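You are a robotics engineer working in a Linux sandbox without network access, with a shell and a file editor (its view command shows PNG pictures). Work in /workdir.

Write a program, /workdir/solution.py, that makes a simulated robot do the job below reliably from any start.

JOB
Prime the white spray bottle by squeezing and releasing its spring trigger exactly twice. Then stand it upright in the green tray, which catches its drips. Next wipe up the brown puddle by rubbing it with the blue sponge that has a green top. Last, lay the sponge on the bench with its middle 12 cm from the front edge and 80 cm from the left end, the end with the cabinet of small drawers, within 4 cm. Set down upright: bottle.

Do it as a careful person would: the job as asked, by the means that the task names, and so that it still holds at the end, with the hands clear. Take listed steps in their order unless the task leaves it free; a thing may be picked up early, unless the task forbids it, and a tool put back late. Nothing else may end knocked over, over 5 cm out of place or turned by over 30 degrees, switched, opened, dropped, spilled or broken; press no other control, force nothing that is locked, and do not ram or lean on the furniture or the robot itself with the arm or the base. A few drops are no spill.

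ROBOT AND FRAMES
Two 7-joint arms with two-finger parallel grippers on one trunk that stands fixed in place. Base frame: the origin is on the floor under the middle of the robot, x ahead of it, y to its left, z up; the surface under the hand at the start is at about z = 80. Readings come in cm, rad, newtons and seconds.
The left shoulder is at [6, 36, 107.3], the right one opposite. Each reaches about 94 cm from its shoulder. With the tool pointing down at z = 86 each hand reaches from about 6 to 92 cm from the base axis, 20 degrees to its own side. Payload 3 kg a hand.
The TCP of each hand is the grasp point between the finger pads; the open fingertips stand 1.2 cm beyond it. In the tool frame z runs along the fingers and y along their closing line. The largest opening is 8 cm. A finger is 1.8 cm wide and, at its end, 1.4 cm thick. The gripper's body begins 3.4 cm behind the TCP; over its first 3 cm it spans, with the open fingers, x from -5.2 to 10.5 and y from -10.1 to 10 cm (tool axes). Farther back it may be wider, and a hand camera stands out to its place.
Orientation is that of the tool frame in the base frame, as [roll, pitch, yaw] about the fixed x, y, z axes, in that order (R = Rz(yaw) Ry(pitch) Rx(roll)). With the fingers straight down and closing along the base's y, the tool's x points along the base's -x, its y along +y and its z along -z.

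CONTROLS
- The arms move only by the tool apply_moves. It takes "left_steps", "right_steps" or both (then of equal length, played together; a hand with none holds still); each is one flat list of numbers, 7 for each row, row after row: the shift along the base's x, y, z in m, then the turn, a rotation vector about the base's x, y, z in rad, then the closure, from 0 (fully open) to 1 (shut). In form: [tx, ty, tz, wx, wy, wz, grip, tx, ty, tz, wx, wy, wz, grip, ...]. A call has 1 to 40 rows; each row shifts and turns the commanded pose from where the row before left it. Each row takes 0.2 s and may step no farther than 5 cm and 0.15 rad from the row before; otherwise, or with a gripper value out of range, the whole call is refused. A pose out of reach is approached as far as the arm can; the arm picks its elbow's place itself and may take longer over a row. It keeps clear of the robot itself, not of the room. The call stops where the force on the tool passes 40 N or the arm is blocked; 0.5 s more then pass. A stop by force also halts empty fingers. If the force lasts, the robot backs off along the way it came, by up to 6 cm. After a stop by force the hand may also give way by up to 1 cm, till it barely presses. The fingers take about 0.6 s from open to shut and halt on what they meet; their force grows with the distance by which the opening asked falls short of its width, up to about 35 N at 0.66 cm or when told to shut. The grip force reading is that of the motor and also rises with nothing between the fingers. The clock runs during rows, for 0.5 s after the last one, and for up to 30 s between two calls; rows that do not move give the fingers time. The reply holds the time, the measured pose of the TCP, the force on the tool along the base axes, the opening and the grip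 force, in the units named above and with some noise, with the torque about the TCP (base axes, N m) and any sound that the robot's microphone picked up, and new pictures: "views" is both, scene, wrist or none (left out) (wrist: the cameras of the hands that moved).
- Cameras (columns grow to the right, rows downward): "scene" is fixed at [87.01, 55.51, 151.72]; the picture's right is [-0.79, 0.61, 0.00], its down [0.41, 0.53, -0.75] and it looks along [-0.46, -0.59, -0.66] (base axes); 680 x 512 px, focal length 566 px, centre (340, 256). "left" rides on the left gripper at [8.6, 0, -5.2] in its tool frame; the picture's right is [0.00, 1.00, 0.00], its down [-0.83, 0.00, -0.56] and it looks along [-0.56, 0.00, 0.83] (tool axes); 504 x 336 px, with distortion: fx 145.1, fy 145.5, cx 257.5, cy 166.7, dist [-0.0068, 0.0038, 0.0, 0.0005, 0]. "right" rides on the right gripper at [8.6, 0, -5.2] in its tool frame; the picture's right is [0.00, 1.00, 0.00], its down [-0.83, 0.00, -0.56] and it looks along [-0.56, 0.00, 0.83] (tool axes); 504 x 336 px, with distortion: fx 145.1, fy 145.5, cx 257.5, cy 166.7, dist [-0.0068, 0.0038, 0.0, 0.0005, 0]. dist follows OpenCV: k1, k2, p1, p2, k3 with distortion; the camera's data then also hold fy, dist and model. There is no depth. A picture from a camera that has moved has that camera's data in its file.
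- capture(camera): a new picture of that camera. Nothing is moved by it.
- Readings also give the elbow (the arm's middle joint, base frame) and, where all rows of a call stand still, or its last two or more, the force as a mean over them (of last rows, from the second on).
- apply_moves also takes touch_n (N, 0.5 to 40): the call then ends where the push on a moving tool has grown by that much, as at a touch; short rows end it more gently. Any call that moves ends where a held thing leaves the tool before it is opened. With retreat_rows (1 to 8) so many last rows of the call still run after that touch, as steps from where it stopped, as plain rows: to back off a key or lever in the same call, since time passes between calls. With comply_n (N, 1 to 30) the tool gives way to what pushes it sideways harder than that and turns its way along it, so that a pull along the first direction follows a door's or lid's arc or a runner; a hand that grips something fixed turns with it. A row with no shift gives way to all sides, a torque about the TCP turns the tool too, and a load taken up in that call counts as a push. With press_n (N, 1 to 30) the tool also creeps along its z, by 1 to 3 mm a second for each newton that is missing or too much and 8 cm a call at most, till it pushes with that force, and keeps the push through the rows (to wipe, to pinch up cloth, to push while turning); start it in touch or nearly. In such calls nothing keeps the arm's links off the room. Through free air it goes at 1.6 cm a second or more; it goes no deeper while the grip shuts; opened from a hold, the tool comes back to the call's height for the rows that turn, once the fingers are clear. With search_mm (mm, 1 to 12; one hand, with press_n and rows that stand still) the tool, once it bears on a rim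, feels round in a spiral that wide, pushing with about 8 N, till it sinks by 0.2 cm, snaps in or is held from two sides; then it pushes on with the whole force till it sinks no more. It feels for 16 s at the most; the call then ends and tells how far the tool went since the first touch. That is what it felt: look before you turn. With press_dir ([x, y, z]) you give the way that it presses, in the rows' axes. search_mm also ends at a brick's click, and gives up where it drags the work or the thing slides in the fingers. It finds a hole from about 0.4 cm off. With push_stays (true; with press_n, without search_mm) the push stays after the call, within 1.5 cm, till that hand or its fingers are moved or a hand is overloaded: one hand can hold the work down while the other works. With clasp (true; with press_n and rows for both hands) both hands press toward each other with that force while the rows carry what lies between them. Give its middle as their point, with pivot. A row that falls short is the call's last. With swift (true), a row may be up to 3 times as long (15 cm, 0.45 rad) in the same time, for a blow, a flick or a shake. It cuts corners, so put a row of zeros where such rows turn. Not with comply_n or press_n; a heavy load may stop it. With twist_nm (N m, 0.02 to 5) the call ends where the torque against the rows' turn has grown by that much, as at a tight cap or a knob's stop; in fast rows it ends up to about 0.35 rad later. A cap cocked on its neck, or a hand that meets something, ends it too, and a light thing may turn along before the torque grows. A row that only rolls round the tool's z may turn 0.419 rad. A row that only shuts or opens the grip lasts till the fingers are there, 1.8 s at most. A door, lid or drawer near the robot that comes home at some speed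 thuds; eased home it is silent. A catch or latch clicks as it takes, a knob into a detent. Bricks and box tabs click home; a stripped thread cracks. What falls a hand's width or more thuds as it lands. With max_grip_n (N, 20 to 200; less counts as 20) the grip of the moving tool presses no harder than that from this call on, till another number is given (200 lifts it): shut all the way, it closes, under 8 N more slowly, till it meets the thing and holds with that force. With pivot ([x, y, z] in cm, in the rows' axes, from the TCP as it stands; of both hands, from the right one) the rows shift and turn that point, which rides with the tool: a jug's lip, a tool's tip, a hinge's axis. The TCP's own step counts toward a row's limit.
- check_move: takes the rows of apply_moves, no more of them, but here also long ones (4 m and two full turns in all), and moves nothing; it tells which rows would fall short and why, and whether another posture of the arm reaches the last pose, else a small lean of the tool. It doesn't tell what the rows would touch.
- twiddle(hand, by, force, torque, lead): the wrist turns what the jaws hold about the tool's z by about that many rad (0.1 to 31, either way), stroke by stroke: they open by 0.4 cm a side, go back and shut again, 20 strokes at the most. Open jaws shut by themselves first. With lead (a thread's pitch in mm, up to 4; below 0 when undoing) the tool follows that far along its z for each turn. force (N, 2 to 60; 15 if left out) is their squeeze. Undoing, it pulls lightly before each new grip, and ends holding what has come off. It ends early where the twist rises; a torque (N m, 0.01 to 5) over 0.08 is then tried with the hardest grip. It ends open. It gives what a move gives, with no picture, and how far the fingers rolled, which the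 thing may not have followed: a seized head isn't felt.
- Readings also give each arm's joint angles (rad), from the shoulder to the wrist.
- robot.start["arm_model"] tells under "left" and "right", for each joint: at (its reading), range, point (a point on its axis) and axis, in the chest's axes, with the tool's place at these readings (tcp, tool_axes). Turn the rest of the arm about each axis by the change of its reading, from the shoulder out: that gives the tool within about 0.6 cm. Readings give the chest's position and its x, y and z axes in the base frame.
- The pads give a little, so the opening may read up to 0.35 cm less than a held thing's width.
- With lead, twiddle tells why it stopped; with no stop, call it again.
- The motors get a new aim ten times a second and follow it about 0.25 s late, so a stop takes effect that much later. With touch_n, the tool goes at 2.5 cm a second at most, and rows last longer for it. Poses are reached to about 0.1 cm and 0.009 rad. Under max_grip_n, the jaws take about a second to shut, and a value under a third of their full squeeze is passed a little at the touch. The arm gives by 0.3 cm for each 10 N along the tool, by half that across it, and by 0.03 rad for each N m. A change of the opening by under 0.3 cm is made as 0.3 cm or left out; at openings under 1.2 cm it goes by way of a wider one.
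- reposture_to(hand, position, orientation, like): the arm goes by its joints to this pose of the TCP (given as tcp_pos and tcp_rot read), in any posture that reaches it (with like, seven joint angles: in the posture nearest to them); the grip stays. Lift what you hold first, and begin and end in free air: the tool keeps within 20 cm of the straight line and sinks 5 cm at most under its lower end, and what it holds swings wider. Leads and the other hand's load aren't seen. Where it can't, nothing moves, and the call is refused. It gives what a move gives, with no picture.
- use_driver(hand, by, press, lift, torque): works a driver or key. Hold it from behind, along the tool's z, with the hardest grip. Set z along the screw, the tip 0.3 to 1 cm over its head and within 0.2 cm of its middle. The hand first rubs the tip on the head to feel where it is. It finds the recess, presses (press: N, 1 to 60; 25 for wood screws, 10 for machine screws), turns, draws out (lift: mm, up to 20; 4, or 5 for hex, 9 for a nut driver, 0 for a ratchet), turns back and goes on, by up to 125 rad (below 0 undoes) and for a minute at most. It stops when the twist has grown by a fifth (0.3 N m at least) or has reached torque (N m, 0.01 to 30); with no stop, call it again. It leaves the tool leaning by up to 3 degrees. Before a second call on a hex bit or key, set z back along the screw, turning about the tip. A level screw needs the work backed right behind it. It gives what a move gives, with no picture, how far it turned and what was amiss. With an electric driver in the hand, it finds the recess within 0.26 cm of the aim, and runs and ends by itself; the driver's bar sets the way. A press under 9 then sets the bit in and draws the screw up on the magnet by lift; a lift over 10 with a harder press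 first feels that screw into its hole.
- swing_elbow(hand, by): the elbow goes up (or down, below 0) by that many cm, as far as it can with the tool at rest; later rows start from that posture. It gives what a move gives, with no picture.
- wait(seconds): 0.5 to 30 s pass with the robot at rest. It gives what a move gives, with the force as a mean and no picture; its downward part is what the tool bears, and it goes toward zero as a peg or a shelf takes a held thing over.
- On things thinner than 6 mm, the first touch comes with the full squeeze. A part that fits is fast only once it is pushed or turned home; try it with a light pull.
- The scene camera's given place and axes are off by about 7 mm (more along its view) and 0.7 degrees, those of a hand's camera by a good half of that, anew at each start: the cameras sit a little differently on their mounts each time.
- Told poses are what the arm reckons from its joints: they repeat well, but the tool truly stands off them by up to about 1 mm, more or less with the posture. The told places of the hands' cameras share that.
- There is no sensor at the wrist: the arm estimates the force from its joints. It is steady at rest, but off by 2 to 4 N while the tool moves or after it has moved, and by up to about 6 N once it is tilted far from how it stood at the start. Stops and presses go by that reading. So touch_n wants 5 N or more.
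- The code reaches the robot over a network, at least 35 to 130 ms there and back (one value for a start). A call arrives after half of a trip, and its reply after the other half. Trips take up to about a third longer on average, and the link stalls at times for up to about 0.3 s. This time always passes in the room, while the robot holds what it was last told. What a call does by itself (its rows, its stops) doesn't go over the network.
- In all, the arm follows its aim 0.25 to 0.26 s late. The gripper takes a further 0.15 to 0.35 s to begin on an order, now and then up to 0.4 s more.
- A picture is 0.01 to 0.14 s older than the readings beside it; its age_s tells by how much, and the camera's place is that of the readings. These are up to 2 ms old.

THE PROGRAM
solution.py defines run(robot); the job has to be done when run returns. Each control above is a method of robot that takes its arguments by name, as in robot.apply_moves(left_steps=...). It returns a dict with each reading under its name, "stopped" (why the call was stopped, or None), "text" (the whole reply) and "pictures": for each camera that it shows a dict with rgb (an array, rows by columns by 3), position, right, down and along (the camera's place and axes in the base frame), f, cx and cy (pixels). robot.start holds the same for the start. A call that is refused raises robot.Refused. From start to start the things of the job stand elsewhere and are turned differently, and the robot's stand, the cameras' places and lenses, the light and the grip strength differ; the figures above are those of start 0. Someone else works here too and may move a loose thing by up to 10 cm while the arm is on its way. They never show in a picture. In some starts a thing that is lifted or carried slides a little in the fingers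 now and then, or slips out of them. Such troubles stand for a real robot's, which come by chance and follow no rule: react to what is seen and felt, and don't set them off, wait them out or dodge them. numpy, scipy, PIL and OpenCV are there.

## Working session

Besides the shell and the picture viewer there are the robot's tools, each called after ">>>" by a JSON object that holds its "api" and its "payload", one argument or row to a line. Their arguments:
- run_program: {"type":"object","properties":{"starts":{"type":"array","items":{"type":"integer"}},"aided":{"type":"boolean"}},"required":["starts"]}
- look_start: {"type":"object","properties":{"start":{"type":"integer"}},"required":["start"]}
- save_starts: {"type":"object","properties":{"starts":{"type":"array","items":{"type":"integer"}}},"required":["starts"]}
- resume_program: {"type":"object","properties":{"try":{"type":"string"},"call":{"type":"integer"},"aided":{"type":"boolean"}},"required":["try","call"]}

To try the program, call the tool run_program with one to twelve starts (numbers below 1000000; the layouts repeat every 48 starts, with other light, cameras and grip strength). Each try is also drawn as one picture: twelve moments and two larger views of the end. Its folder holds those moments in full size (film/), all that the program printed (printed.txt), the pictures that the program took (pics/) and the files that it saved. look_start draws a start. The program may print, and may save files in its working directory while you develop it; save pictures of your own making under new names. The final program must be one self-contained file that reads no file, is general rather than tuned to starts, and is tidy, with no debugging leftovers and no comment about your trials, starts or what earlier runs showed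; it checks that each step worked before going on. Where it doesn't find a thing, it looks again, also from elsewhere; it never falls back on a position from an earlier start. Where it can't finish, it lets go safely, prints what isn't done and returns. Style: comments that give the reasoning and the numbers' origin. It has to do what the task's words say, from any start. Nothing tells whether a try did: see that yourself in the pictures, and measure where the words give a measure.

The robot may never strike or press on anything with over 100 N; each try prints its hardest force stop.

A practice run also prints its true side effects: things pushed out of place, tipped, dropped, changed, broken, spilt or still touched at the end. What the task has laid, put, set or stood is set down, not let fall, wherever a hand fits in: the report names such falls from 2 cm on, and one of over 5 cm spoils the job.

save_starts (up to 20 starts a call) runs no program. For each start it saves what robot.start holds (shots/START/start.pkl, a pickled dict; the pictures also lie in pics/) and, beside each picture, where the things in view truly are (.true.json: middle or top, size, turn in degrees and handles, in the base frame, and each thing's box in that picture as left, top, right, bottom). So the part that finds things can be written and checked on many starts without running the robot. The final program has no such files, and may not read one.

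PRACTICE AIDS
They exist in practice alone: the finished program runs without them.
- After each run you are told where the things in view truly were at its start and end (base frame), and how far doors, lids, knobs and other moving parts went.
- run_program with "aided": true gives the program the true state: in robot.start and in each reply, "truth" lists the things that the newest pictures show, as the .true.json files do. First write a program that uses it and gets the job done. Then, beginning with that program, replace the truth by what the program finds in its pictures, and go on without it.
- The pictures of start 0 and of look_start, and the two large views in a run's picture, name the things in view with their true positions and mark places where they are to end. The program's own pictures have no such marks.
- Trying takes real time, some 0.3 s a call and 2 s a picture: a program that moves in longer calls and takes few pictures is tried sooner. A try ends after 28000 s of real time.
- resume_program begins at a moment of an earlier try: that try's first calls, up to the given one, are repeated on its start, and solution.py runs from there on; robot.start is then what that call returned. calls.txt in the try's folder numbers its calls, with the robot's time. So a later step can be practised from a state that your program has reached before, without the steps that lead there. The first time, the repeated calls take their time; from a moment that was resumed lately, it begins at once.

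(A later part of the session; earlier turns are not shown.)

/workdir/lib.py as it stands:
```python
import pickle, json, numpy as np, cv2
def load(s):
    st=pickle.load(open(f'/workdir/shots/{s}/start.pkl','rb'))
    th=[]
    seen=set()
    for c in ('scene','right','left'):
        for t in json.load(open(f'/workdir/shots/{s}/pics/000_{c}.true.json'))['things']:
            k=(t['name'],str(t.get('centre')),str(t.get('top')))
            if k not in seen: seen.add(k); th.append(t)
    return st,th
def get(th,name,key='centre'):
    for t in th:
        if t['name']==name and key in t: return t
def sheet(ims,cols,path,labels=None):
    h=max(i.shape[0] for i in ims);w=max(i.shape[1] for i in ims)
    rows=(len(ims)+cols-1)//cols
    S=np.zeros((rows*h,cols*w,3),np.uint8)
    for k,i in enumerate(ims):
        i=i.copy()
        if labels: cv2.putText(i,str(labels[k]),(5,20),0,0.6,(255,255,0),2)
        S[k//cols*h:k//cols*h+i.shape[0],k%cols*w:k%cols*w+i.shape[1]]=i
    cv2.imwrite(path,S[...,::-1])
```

View /workdir/v/scene0.png

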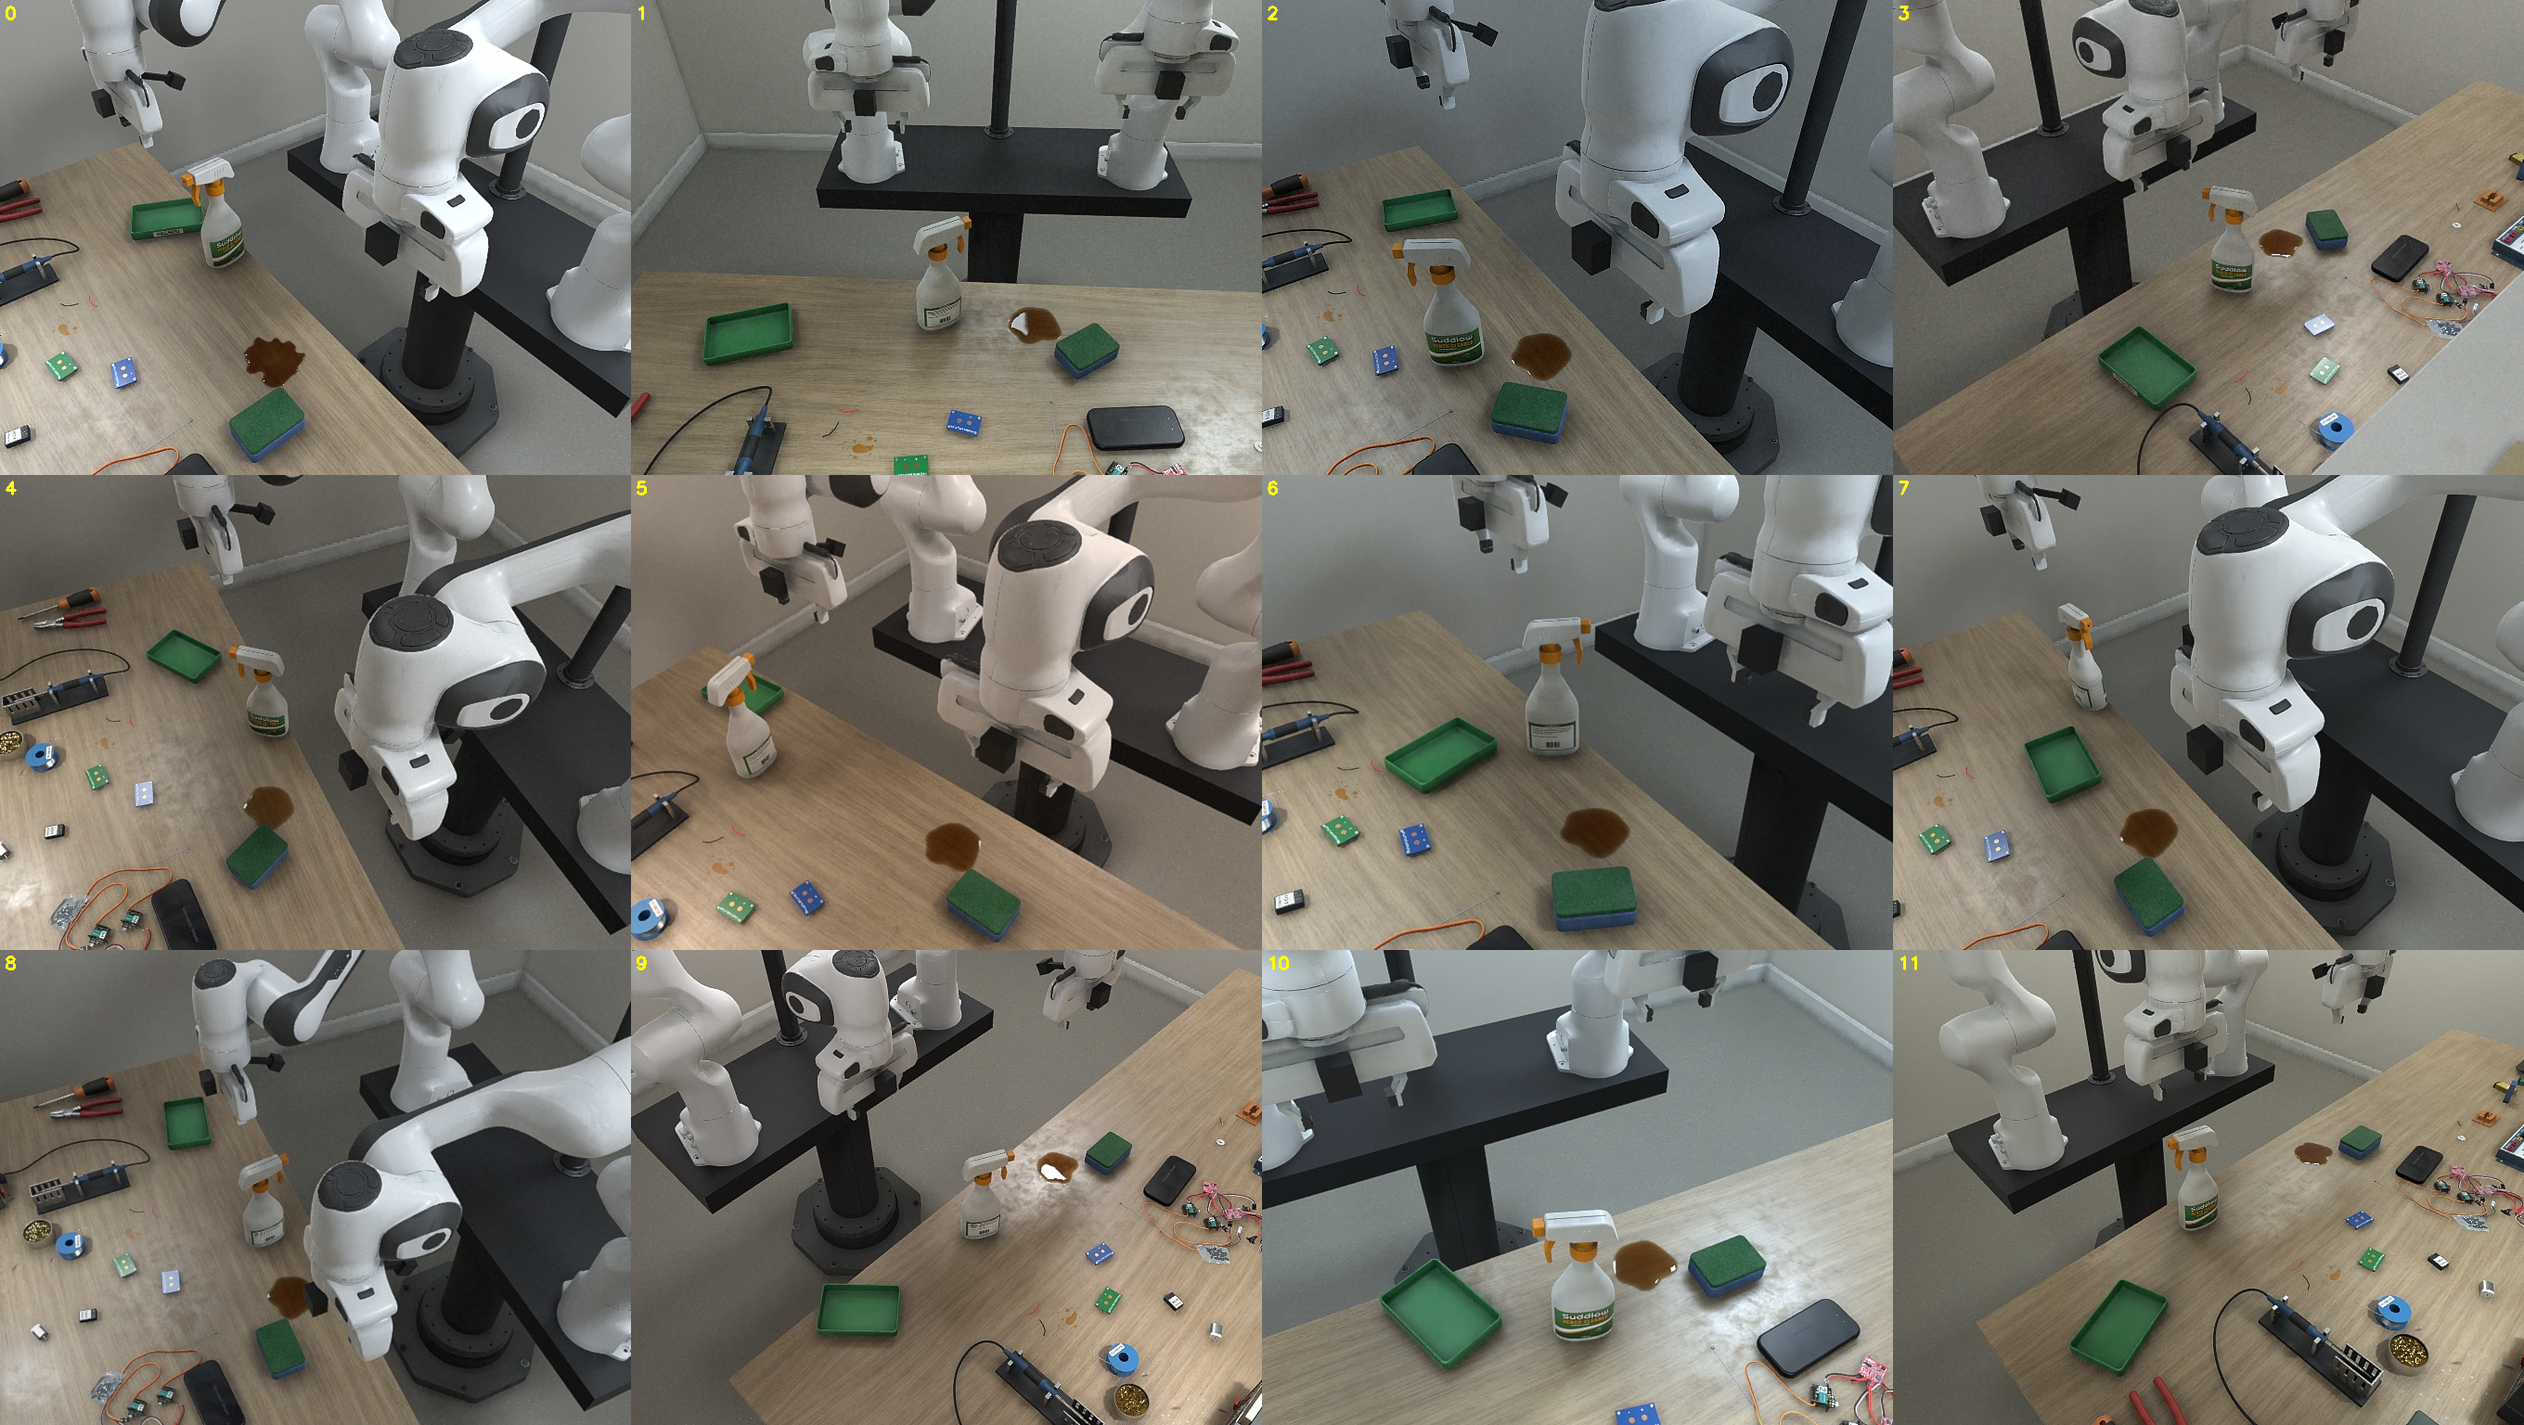

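View /workdir/v/scene1.png

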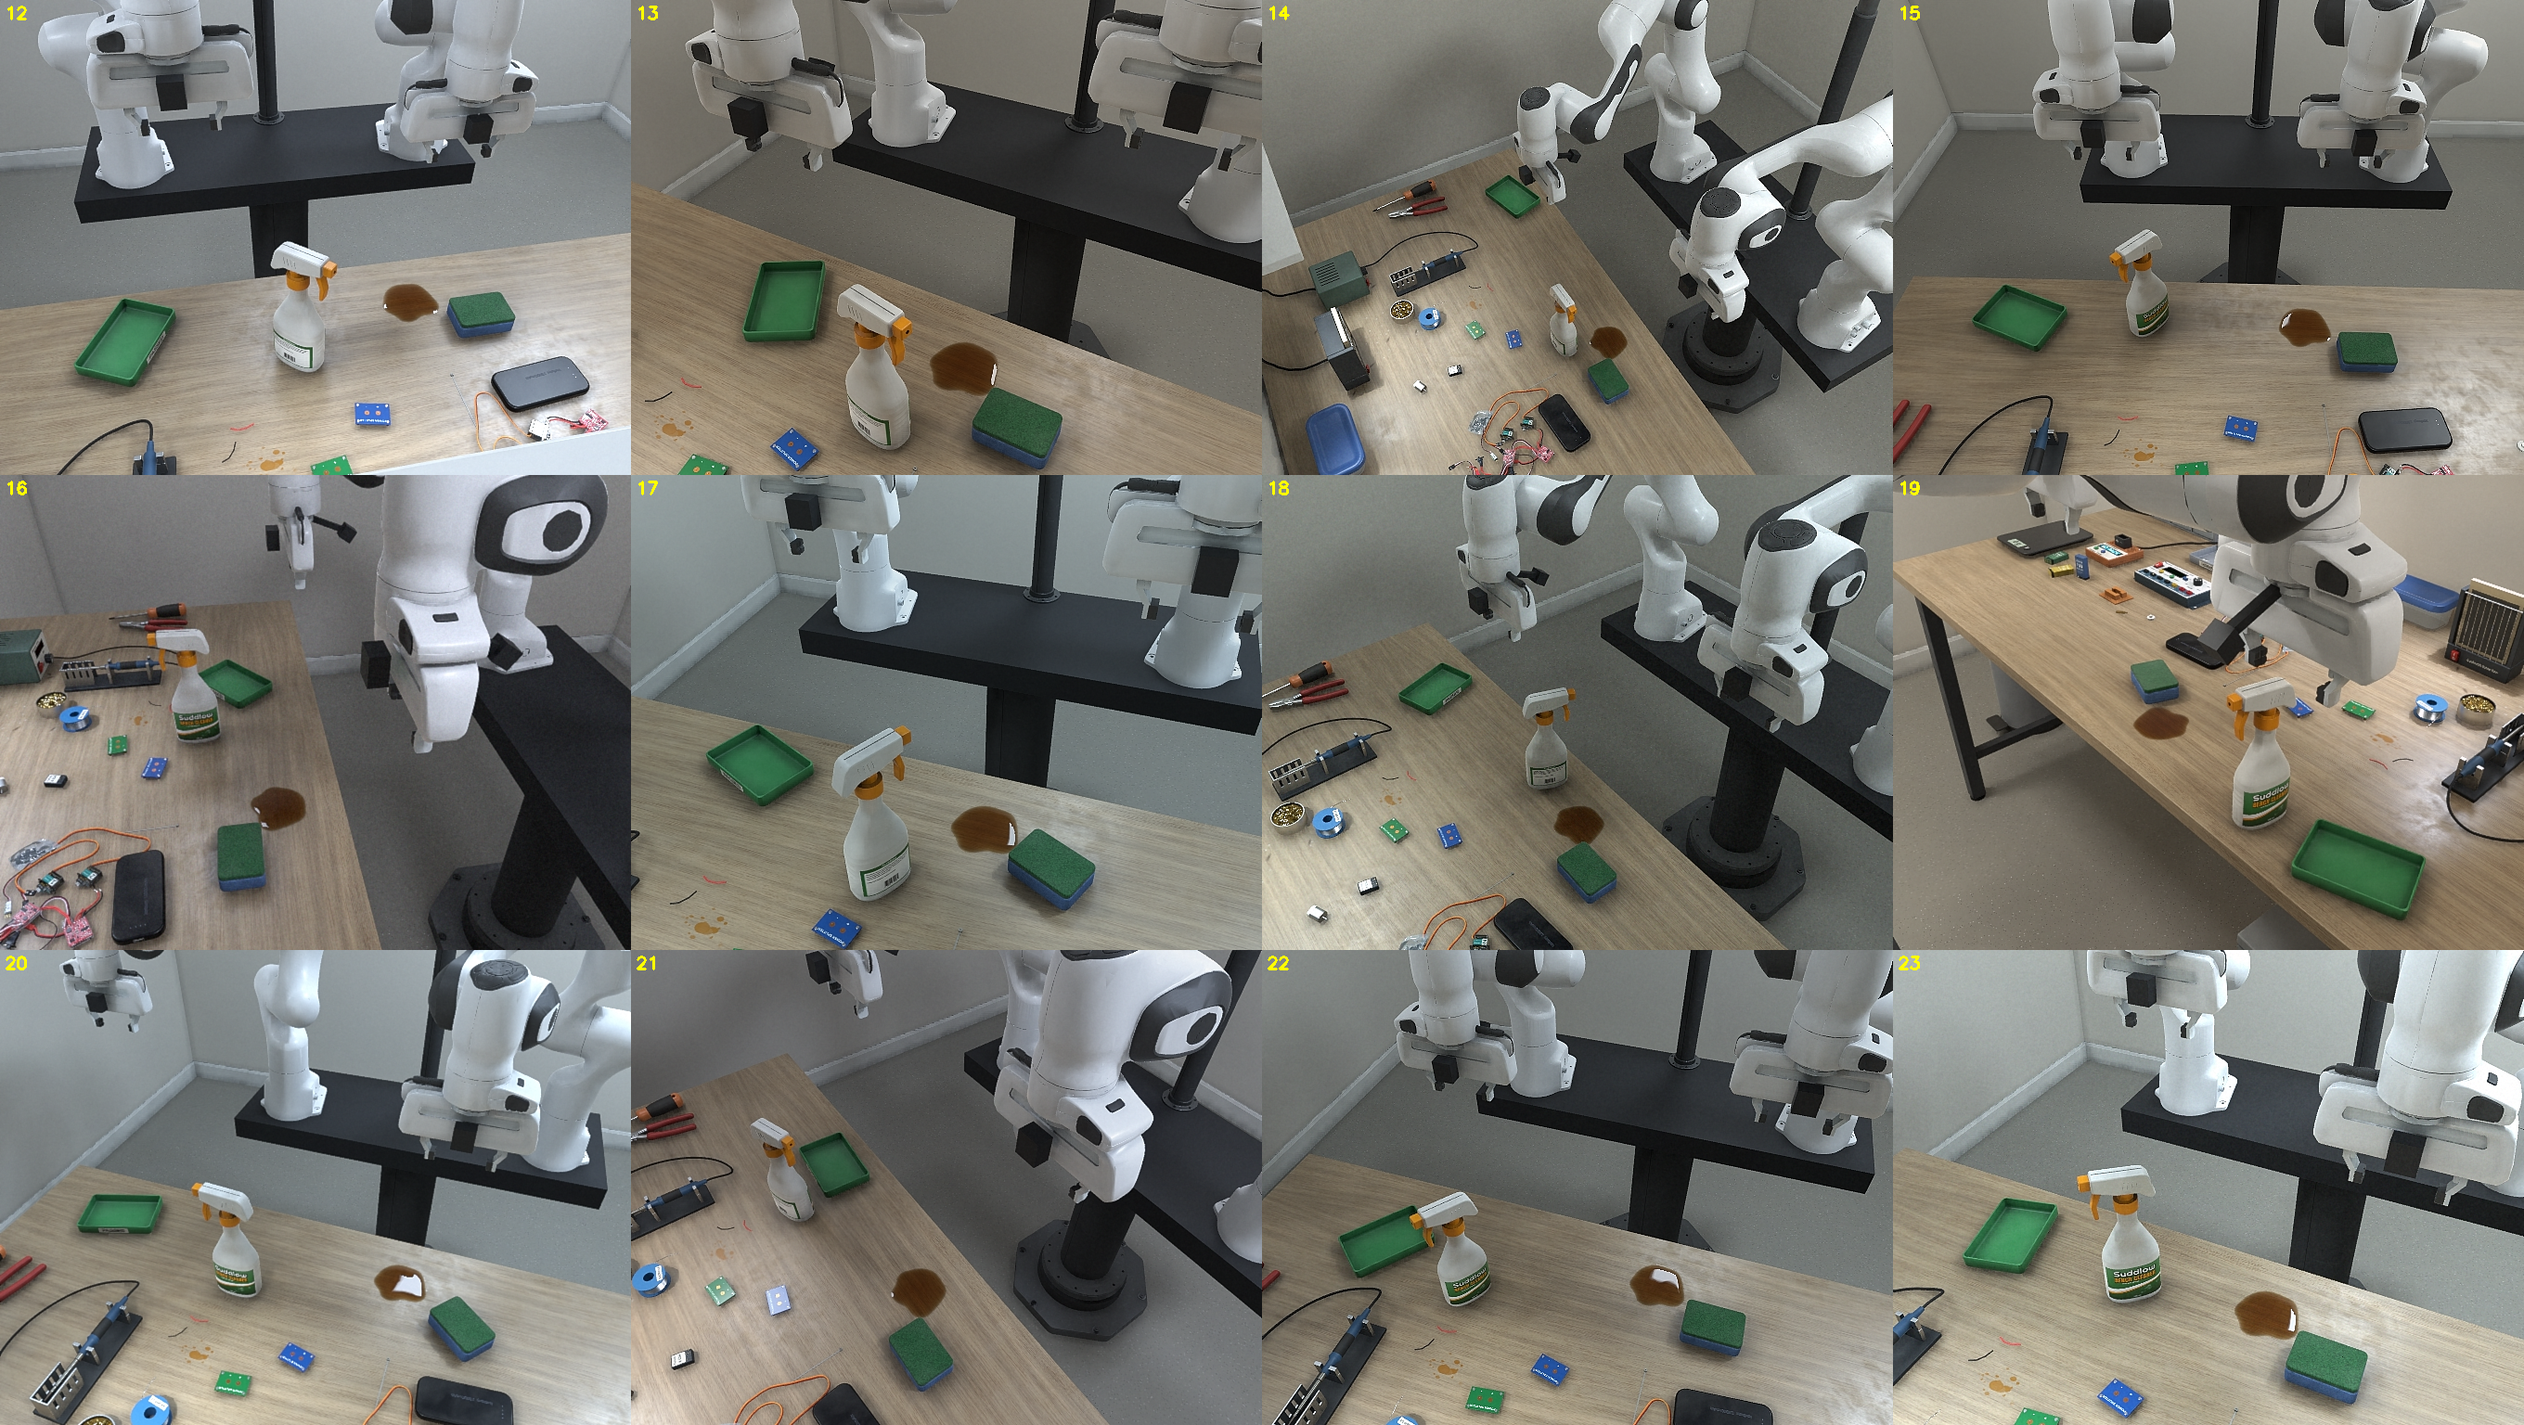

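```bash
cd /workdir; python3 -c "
from lib import *
ims=[];L=[]
for s in [2,6,10,13,17,23,33,46]:
    st,th=load(s)
    t=[t for t in json.load(open(f'shots/{s}/pics/000_scene.true.json'))['things'] if t['name']=='bench cleaner bottle'][0]
    l,tp,r,b=t['box'];cx=(l+r)//2;cy=(tp+b)//2
    im=st['pictures']['scene']['rgb']
    im=np.pad(im,((200,200),(200,200),(0,0)))[cy+200-100:cy+200+100,cx+200-60:cx+200+60]
    ims.append(cv2.resize(im,None,fx=4,fy=4,interpolation=cv2.INTER_CUBIC));L.append(s)
sheet(ims,4,'v/bottle.png',L)
ims=[];L=[]
for s in range(6):
    st,th=load(s)
    for c in ('right','left'):
        ims.append(st['pictures'][c]['rgb']);L.append(f'{s}{c}')
sheet(ims,4,'v/wr.png',L)
for s in range(0,48,4):
    st,th=load(s)
    b=get(th,'bench cleaner bottle');g=get(th,'bench cleaner bottle trigger')
    a=np.radians(b['yaw']+180);u=np.array([np.cos(a),np.sin(a)])
    print(s,[ (round((np.array(p[:2])-b['centre'][:2])@u,1),p[2]) for p in (g['centre'],g['handles'][0],g['pivot'])],g['shut_open'],st['right_tcp_pos'],st['left_tcp_pos'],st['pictures']['right']['f'],st['pictures']['left']['f'],st['pictures']['left']['rgb'].shape)
"
```

```text
0 [(np.float64(3.1), 98.0), (np.float64(3.7), 97.5), (np.float64(2.7), 100.3)] [0.0, 20.0] [61.32, -31.3, 104.77] [49.66, 24.61, 105.87] 145.1 145.1 (336, 504, 3)
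4 [(np.float64(3.1), 98.0), (np.float64(3.8), 97.5), (np.float64(2.6), 100.3)] [0.0, 20.0] [60.49, -26.87, 112.89] [55.01, 21.88, 108.84] 145.1 145.1 (336, 504, 3)
8 [(np.float64(3.1), 98.0), (np.float64(3.8), 97.5), (np.float64(2.7), 100.3)] [0.0, 20.0] [59.8, -20.84, 105.25] [60.61, 30.7, 109.11] 145.1 145.1 (336, 504, 3)
12 [(np.float64(3.0), 98.0), (np.float64(3.7), 97.5), (np.float64(2.6), 100.3)] [0.0, 20.0] [60.71, -19.77, 115.46] [57.92, 22.87, 104.91] 145.1 145.1 (336, 504, 3)
16 [(np.float64(3.1), 98.0), (np.float64(3.8), 97.5), (np.float64(2.7), 100.3)] [0.0, 20.0] [58.16, -17.85, 107.02] [51.91, 31.56, 110.18] 145.1 145.1 (336, 504, 3)
20 [(np.float64(3.0), 98.0), (np.float64(3.7), 97.5), (np.float64(2.6), 100.3)] [0.0, 20.0] [35.09, -66.21, 107.2] [59.83, 15.59, 106.01] 145.1 145.1 (336, 504, 3)
24 [(np.float64(3.1), 98.0), (np.float64(3.8), 97.5), (np.float64(2.7), 100.3)] [0.0, 20.0] [49.58, -21.65, 104.83] [61.06, 32.33, 105.91] 145.1 145.1 (336, 504, 3)
28 [(np.float64(3.0), 98.0), (np.float64(3.7), 97.5), (np.float64(2.7), 100.3)] [0.0, 20.0] [60.78, -29.47, 105.75] [55.22, 22.36, 108.48] 145.1 145.1 (336, 504, 3)
32 [(np.float64(3.1), 98.0), (np.float64(3.8), 97.5), (np.float64(2.7), 100.3)] [0.0, 20.0] [53.72, -20.47, 106.74] [56.24, 22.53, 110.44] 145.1 145.1 (336, 504, 3)
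36 [(np.float64(3.0), 98.0), (np.float64(3.7), 97.5), (np.float64(2.6), 100.3)] [0.0, 20.0] [65.42, -23.83, 110.0] [54.76, 28.15, 104.87] 145.1 145.1 (336, 504, 3)
40 [(np.float64(3.0), 98.0), (np.float64(3.8), 97.5), (np.float64(2.6), 100.3)] [0.0, 20.0] [59.47, -26.11, 112.29] [58.73, 31.21, 112.12] 145.1 145.1 (336, 504, 3)
44 [(np.float64(3.1), 98.0), (np.float64(3.8), 97.5), (np.float64(2.7), 100.3)] [0.0, 20.0] [54.32, -16.3, 115.27] [48.7, 31.24, 107.75] 145.1 145.1 (336, 504, 3)
```

View /workdir/v/bottle.png

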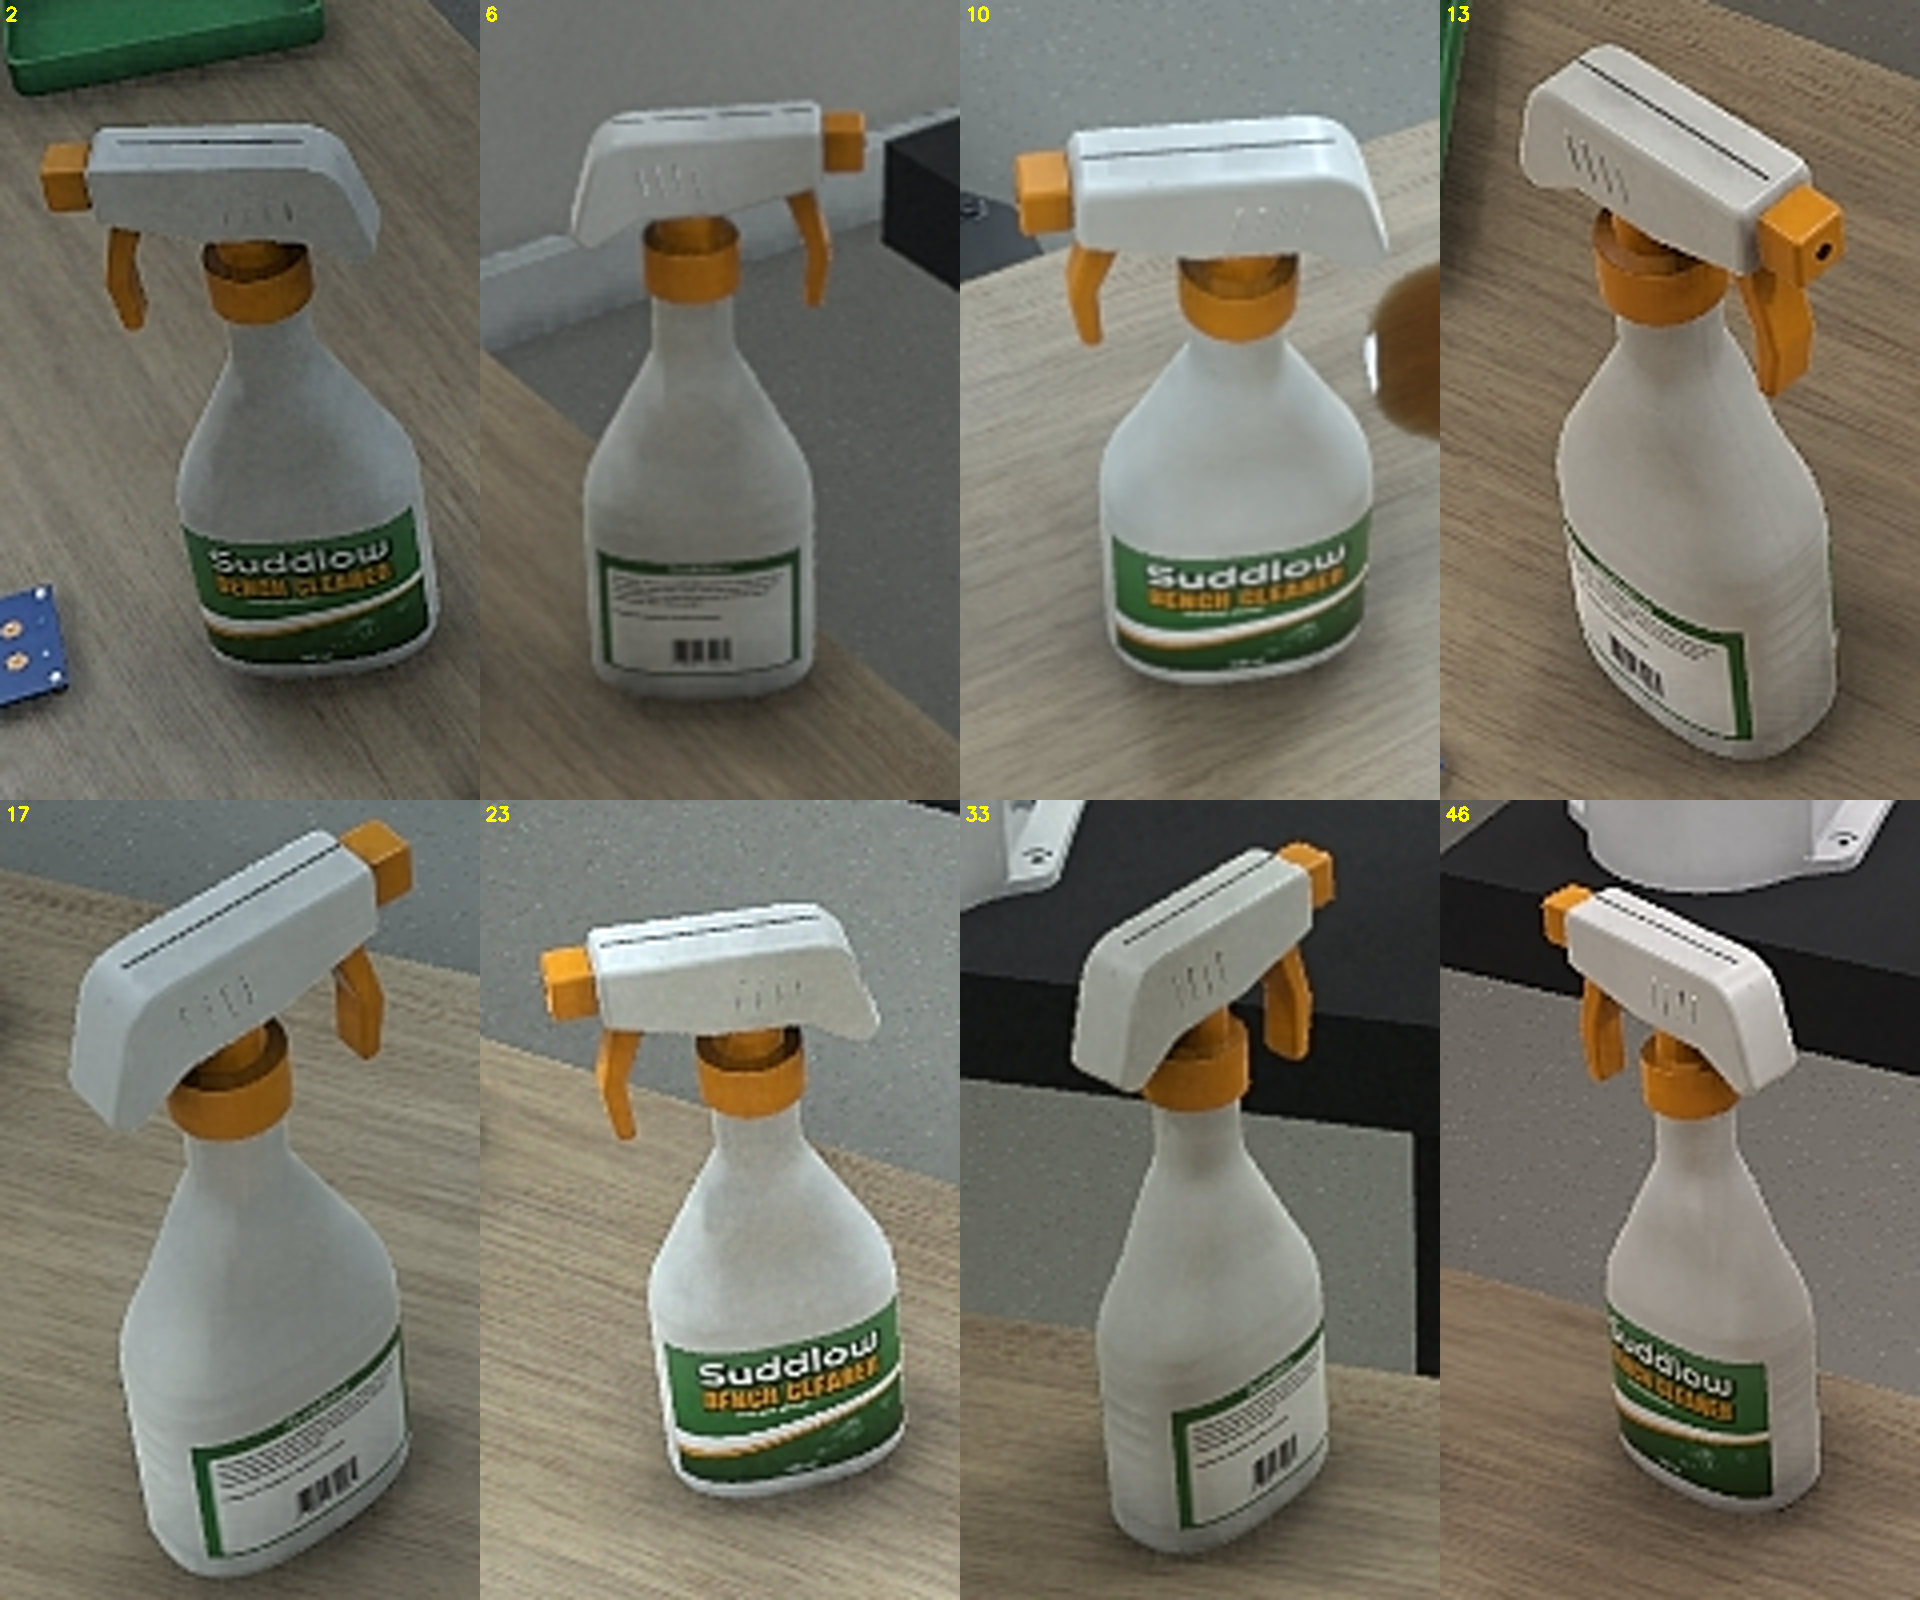

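View /workdir/v/wr.png

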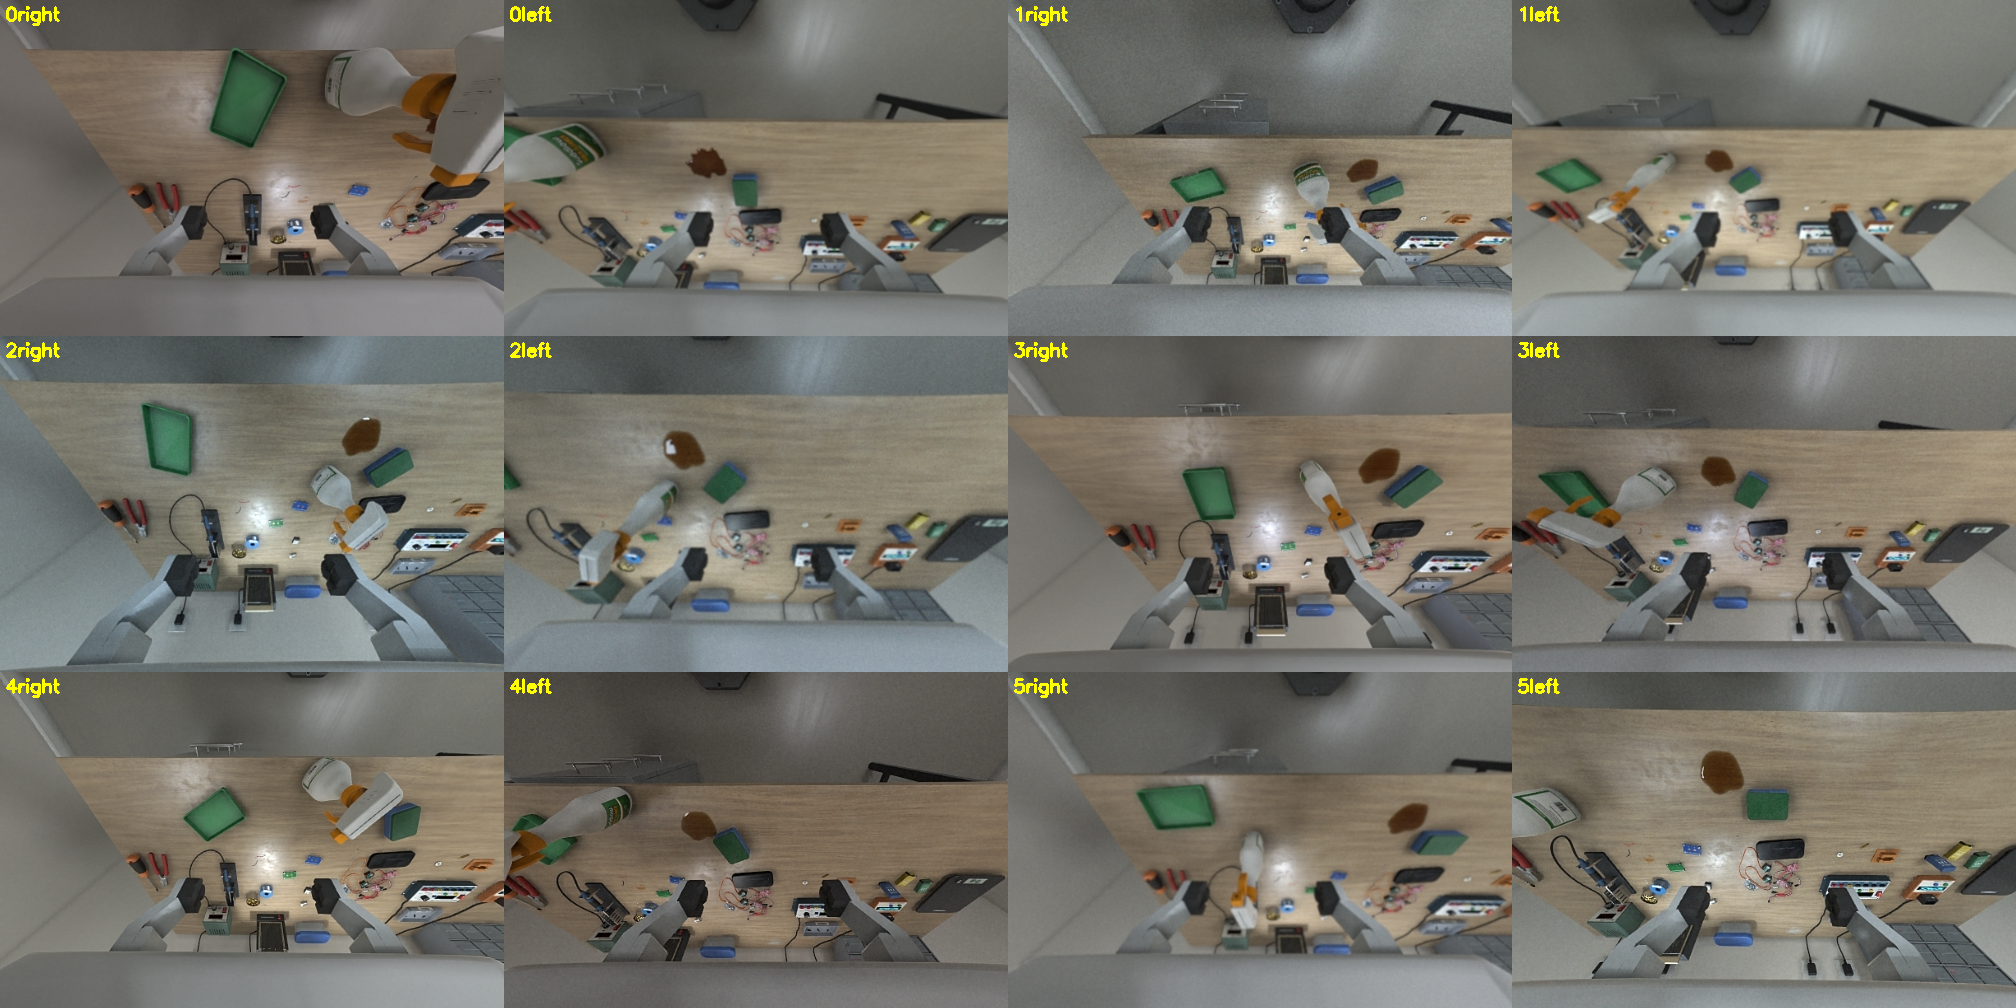

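```bash
cd /workdir; python3 -c "
from lib import *
from scipy.spatial.transform import Rotation as Ro
np.set_printoptions(precision=2,suppress=True)
for s in range(0,48,2):
    st,th=load(s)
    o=''
    for h in ('left','right'):
        R=Ro.from_euler('xyz',st[h+'_tcp_rot']).as_matrix();p=np.array(st[h+'_tcp_pos']);c=st['pictures'][h]
        o+=f\"{R.T@(c['position']-p)} {R.T@c['along']} {R.T@c['right']} {c['f']} | \"
    print(s,o,st['pictures']['scene']['f'],st['pictures']['scene'].get('dist'), st['chest position'])
for s in (20,32,43):
    st,th=load(s); print(s,st['right_tcp_pos'],st['right_tcp_rot'],st['right_joint angles'],[t for t in th if 'tray' in t['name']])
P=np.array([load(s)[0]['right_tcp_pos']+load(s)[0]['left_tcp_pos'] for s in range(48)]);print(P.min(0),P.max(0))
"
```

```text
0 [ 8.6  -0.   -5.17] [-0.56 -0.    0.83] [-0.  1.  0.] 145.1 | [ 8.65 -0.04 -5.12] [-0.56 -0.    0.83] [-0.  1.  0.] 145.1 |  566.2 None [0.0, 0.0, 107.3]
2 [ 8.4   0.05 -4.87] [-0.56  0.    0.83] [ 0.  1. -0.] 145.1 | [ 8.63 -0.04 -5.16] [-0.56 -0.    0.83] [0. 1. 0.] 145.1 |  571.0 None [-0.0, -0.01, 107.3]
4 [ 8.65 -0.   -5.19] [-0.56 -0.    0.83] [-0.  1.  0.] 145.1 | [ 8.61  0.08 -5.11] [-0.56 -0.    0.83] [-0.  1. -0.] 145.1 |  540.3 None [0.02, -0.01, 107.3]
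6 [ 8.54 -0.03 -5.05] [-0.56  0.    0.83] [ 0.  1. -0.] 145.1 | [ 8.73  0.02 -5.12] [-0.56  0.    0.83] [0. 1. 0.] 145.1 |  692.5 None [-0.01, -0.0, 107.29]
8 [ 8.63  0.01 -5.18] [-0.56 -0.    0.83] [0. 1. 0.] 145.1 | [ 8.68 -0.01 -5.17] [-0.56  0.    0.83] [ 0.  1. -0.] 145.1 |  703.4 None [-0.0, -0.01, 107.28]
10 [ 8.68 -0.01 -5.2 ] [-0.56  0.    0.83] [ 0.  1. -0.] 145.1 | [ 8.63  0.03 -5.11] [-0.56  0.    0.83] [-0.  1. -0.] 145.1 |  656.1 None [-0.0, -0.01, 107.31]
12 [ 8.62  0.02 -5.18] [-0.56  0.    0.83] [-0.  1. -0.] 145.1 | [ 8.62 -0.02 -5.13] [-0.56 -0.    0.83] [-0.  1.  0.] 145.1 |  611.6 None [-0.01, -0.01, 107.31]
14 [ 8.67  0.02 -5.17] [-0.56 -0.    0.83] [-0.  1.  0.] 145.1 | [ 8.58  0.07 -5.12] [-0.56 -0.    0.83] [0. 1. 0.] 145.1 |  703.4 None [-0.01, -0.02, 107.29]
16 [ 8.65 -0.01 -5.18] [-0.56  0.    0.83] [ 0.  1. -0.] 145.1 | [ 8.68  0.02 -5.14] [-0.56  0.    0.83] [ 0.  1. -0.] 145.1 |  569.3 None [0.0, -0.01, 107.29]
18 [ 8.66  0.03 -5.18] [-0.56  0.    0.83] [-0.  1. -0.] 145.1 | [ 8.62  0.03 -5.15] [-0.56  0.    0.83] [-0.  1. -0.] 145.1 |  703.4 None [-0.01, 0.01, 107.3]
20 [ 8.64 -0.04 -5.19] [-0.56  0.    0.83] [-0.  1. -0.] 145.1 | [ 8.64 -0.06 -5.16] [-0.56 -0.    0.83] [-0.  1.  0.] 145.1 |  571.5 None [0.0, -0.02, 107.29]
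22 [ 8.62  0.06 -5.2 ] [-0.56  0.    0.83] [-0.  1. -0.] 145.1 | [ 8.6  -0.   -5.12] [-0.56  0.    0.83] [-0.  1. -0.] 145.1 |  611.7 None [-0.01, 0.01, 107.3]
24 [ 8.62 -0.   -5.18] [-0.56 -0.    0.83] [-0.  1. -0.] 145.1 | [ 8.66 -0.05 -5.14] [-0.56  0.    0.83] [-0.  1. -0.] 145.1 |  581.4 None [-0.01, -0.0, 107.3]
26 [ 8.66  0.04 -5.19] [-0.56  0.    0.83] [-0.  1. -0.] 145.1 | [ 8.59 -0.   -5.13] [-0.56  0.    0.83] [-0.  1. -0.] 145.1 |  683.0 None [0.02, 0.01, 107.29]
28 [ 8.63 -0.03 -5.19] [-0.56  0.    0.83] [ 0.  1. -0.] 145.1 | [ 8.7   0.06 -5.13] [-0.56  0.    0.83] [-0.  1. -0.] 145.1 |  639.1 None [0.01, 0.01, 107.29]
30 [ 8.66  0.01 -5.21] [-0.56  0.    0.83] [-0.  1. -0.] 145.1 | [ 8.64  0.02 -5.15] [-0.56  0.    0.83] [ 0.  1. -0.] 145.1 |  703.4 None [0.01, -0.01, 107.3]
32 [ 8.62 -0.02 -5.17] [-0.56 -0.    0.83] [0. 1. 0.] 145.1 | [ 8.69 -0.08 -5.1 ] [-0.56  0.    0.83] [ 0.  1. -0.] 145.1 |  703.4 None [0.01, -0.0, 107.3]
34 [ 8.61  0.01 -5.18] [-0.56  0.    0.83] [0. 1. 0.] 145.1 | [ 8.65 -0.04 -5.1 ] [-0.56  0.    0.83] [ 0.  1. -0.] 145.1 |  625.6 None [0.01, 0.02, 107.3]
36 [ 8.67 -0.04 -5.17] [-0.56  0.    0.83] [ 0.  1. -0.] 145.1 | [ 8.7   0.01 -5.14] [-0.56 -0.    0.83] [0. 1. 0.] 145.1 |  703.4 None [-0.0, -0.01, 107.3]
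38 [ 8.66 -0.01 -5.17] [-0.56 -0.    0.83] [-0.  1.  0.] 145.1 | [ 8.7   0.03 -5.15] [-0.56 -0.    0.83] [-0.  1.  0.] 145.1 |  579.4 None [-0.01, -0.01, 107.29]
40 [ 8.64 -0.   -5.19] [-0.56 -0.    0.83] [0. 1. 0.] 145.1 | [ 8.61  0.04 -5.17] [-0.56  0.    0.83] [0. 1. 0.] 145.1 |  703.4 None [-0.01, -0.02, 107.31]
42 [ 8.69 -0.04 -5.18] [-0.56  0.    0.83] [ 0.  1. -0.] 145.1 | [ 8.65  0.04 -5.14] [-0.56  0.    0.83] [ 0.  1. -0.] 145.1 |  703.4 None [-0.01, -0.01, 107.29]
44 [ 8.64  0.01 -5.2 ] [-0.56  0.    0.83] [ 0.  1. -0.] 145.1 | [ 8.67  0.03 -5.1 ] [-0.56  0.    0.83] [-0.  1. -0.] 145.1 |  624.3 None [0.02, -0.01, 107.3]
46 [ 8.63 -0.02 -5.17] [-0.56  0.    0.83] [ 0.  1. -0.] 145.1 | [ 8.69  0.01 -5.14] [-0.56  0.    0.83] [ 0.  1. -0.] 145.1 |  661.4 None [0.01, 0.0, 107.31]
20 [35.09, -66.21, 107.2] [3.14, 0.0, 3.141] [-0.799, -0.387, -0.005, 2.475, -0.002, 1.056, -0.803] [{'name': 'passed parts tray', 'top': [67.4, -49.1, 80.3], 'size': [13.6, 8.6], 'yaw': 107.0}]
32 [53.72, -20.47, 106.74] [3.142, -0.002, 3.14] [0.209, -0.131, 0.101, 2.231, 0.016, 1.042, 0.304] [{'name': 'passed parts tray', 'top': [72.8, -56.0, 80.3], 'size': [13.6, 8.6], 'yaw': 69.0}]
43 [50.95, -19.29, 113.33] [3.14, 0.0, 3.14] [0.204, -0.248, 0.14, 2.18, 0.038, 1.208, 0.326] [{'name': 'passed parts tray', 'top': [71.7, -46.3, 80.3], 'size': [13.6, 8.6], 'yaw': -24.0}]
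[ 35.09 -66.21 104.77  47.27  11.28 104.87] [ 67.12 -14.96 115.46  65.18  37.49 115.3 ]
```

```bash
cd /workdir; python3 -c "
from lib import *
ims=[];L=[]
for s,c in [(0,'right'),(2,'right'),(3,'left'),(5,'right'),(5,'left'),(7,'left')]:
    st,th=load(s)
    ims.append(cv2.resize(st['pictures'][c]['rgb'][180:,60:450],None,fx=2.5,fy=2.5,interpolation=cv2.INTER_CUBIC));L.append(f'{s}{c}')
sheet(ims,2,'v/wr.png',L)
"
```

```text
(no output)
```

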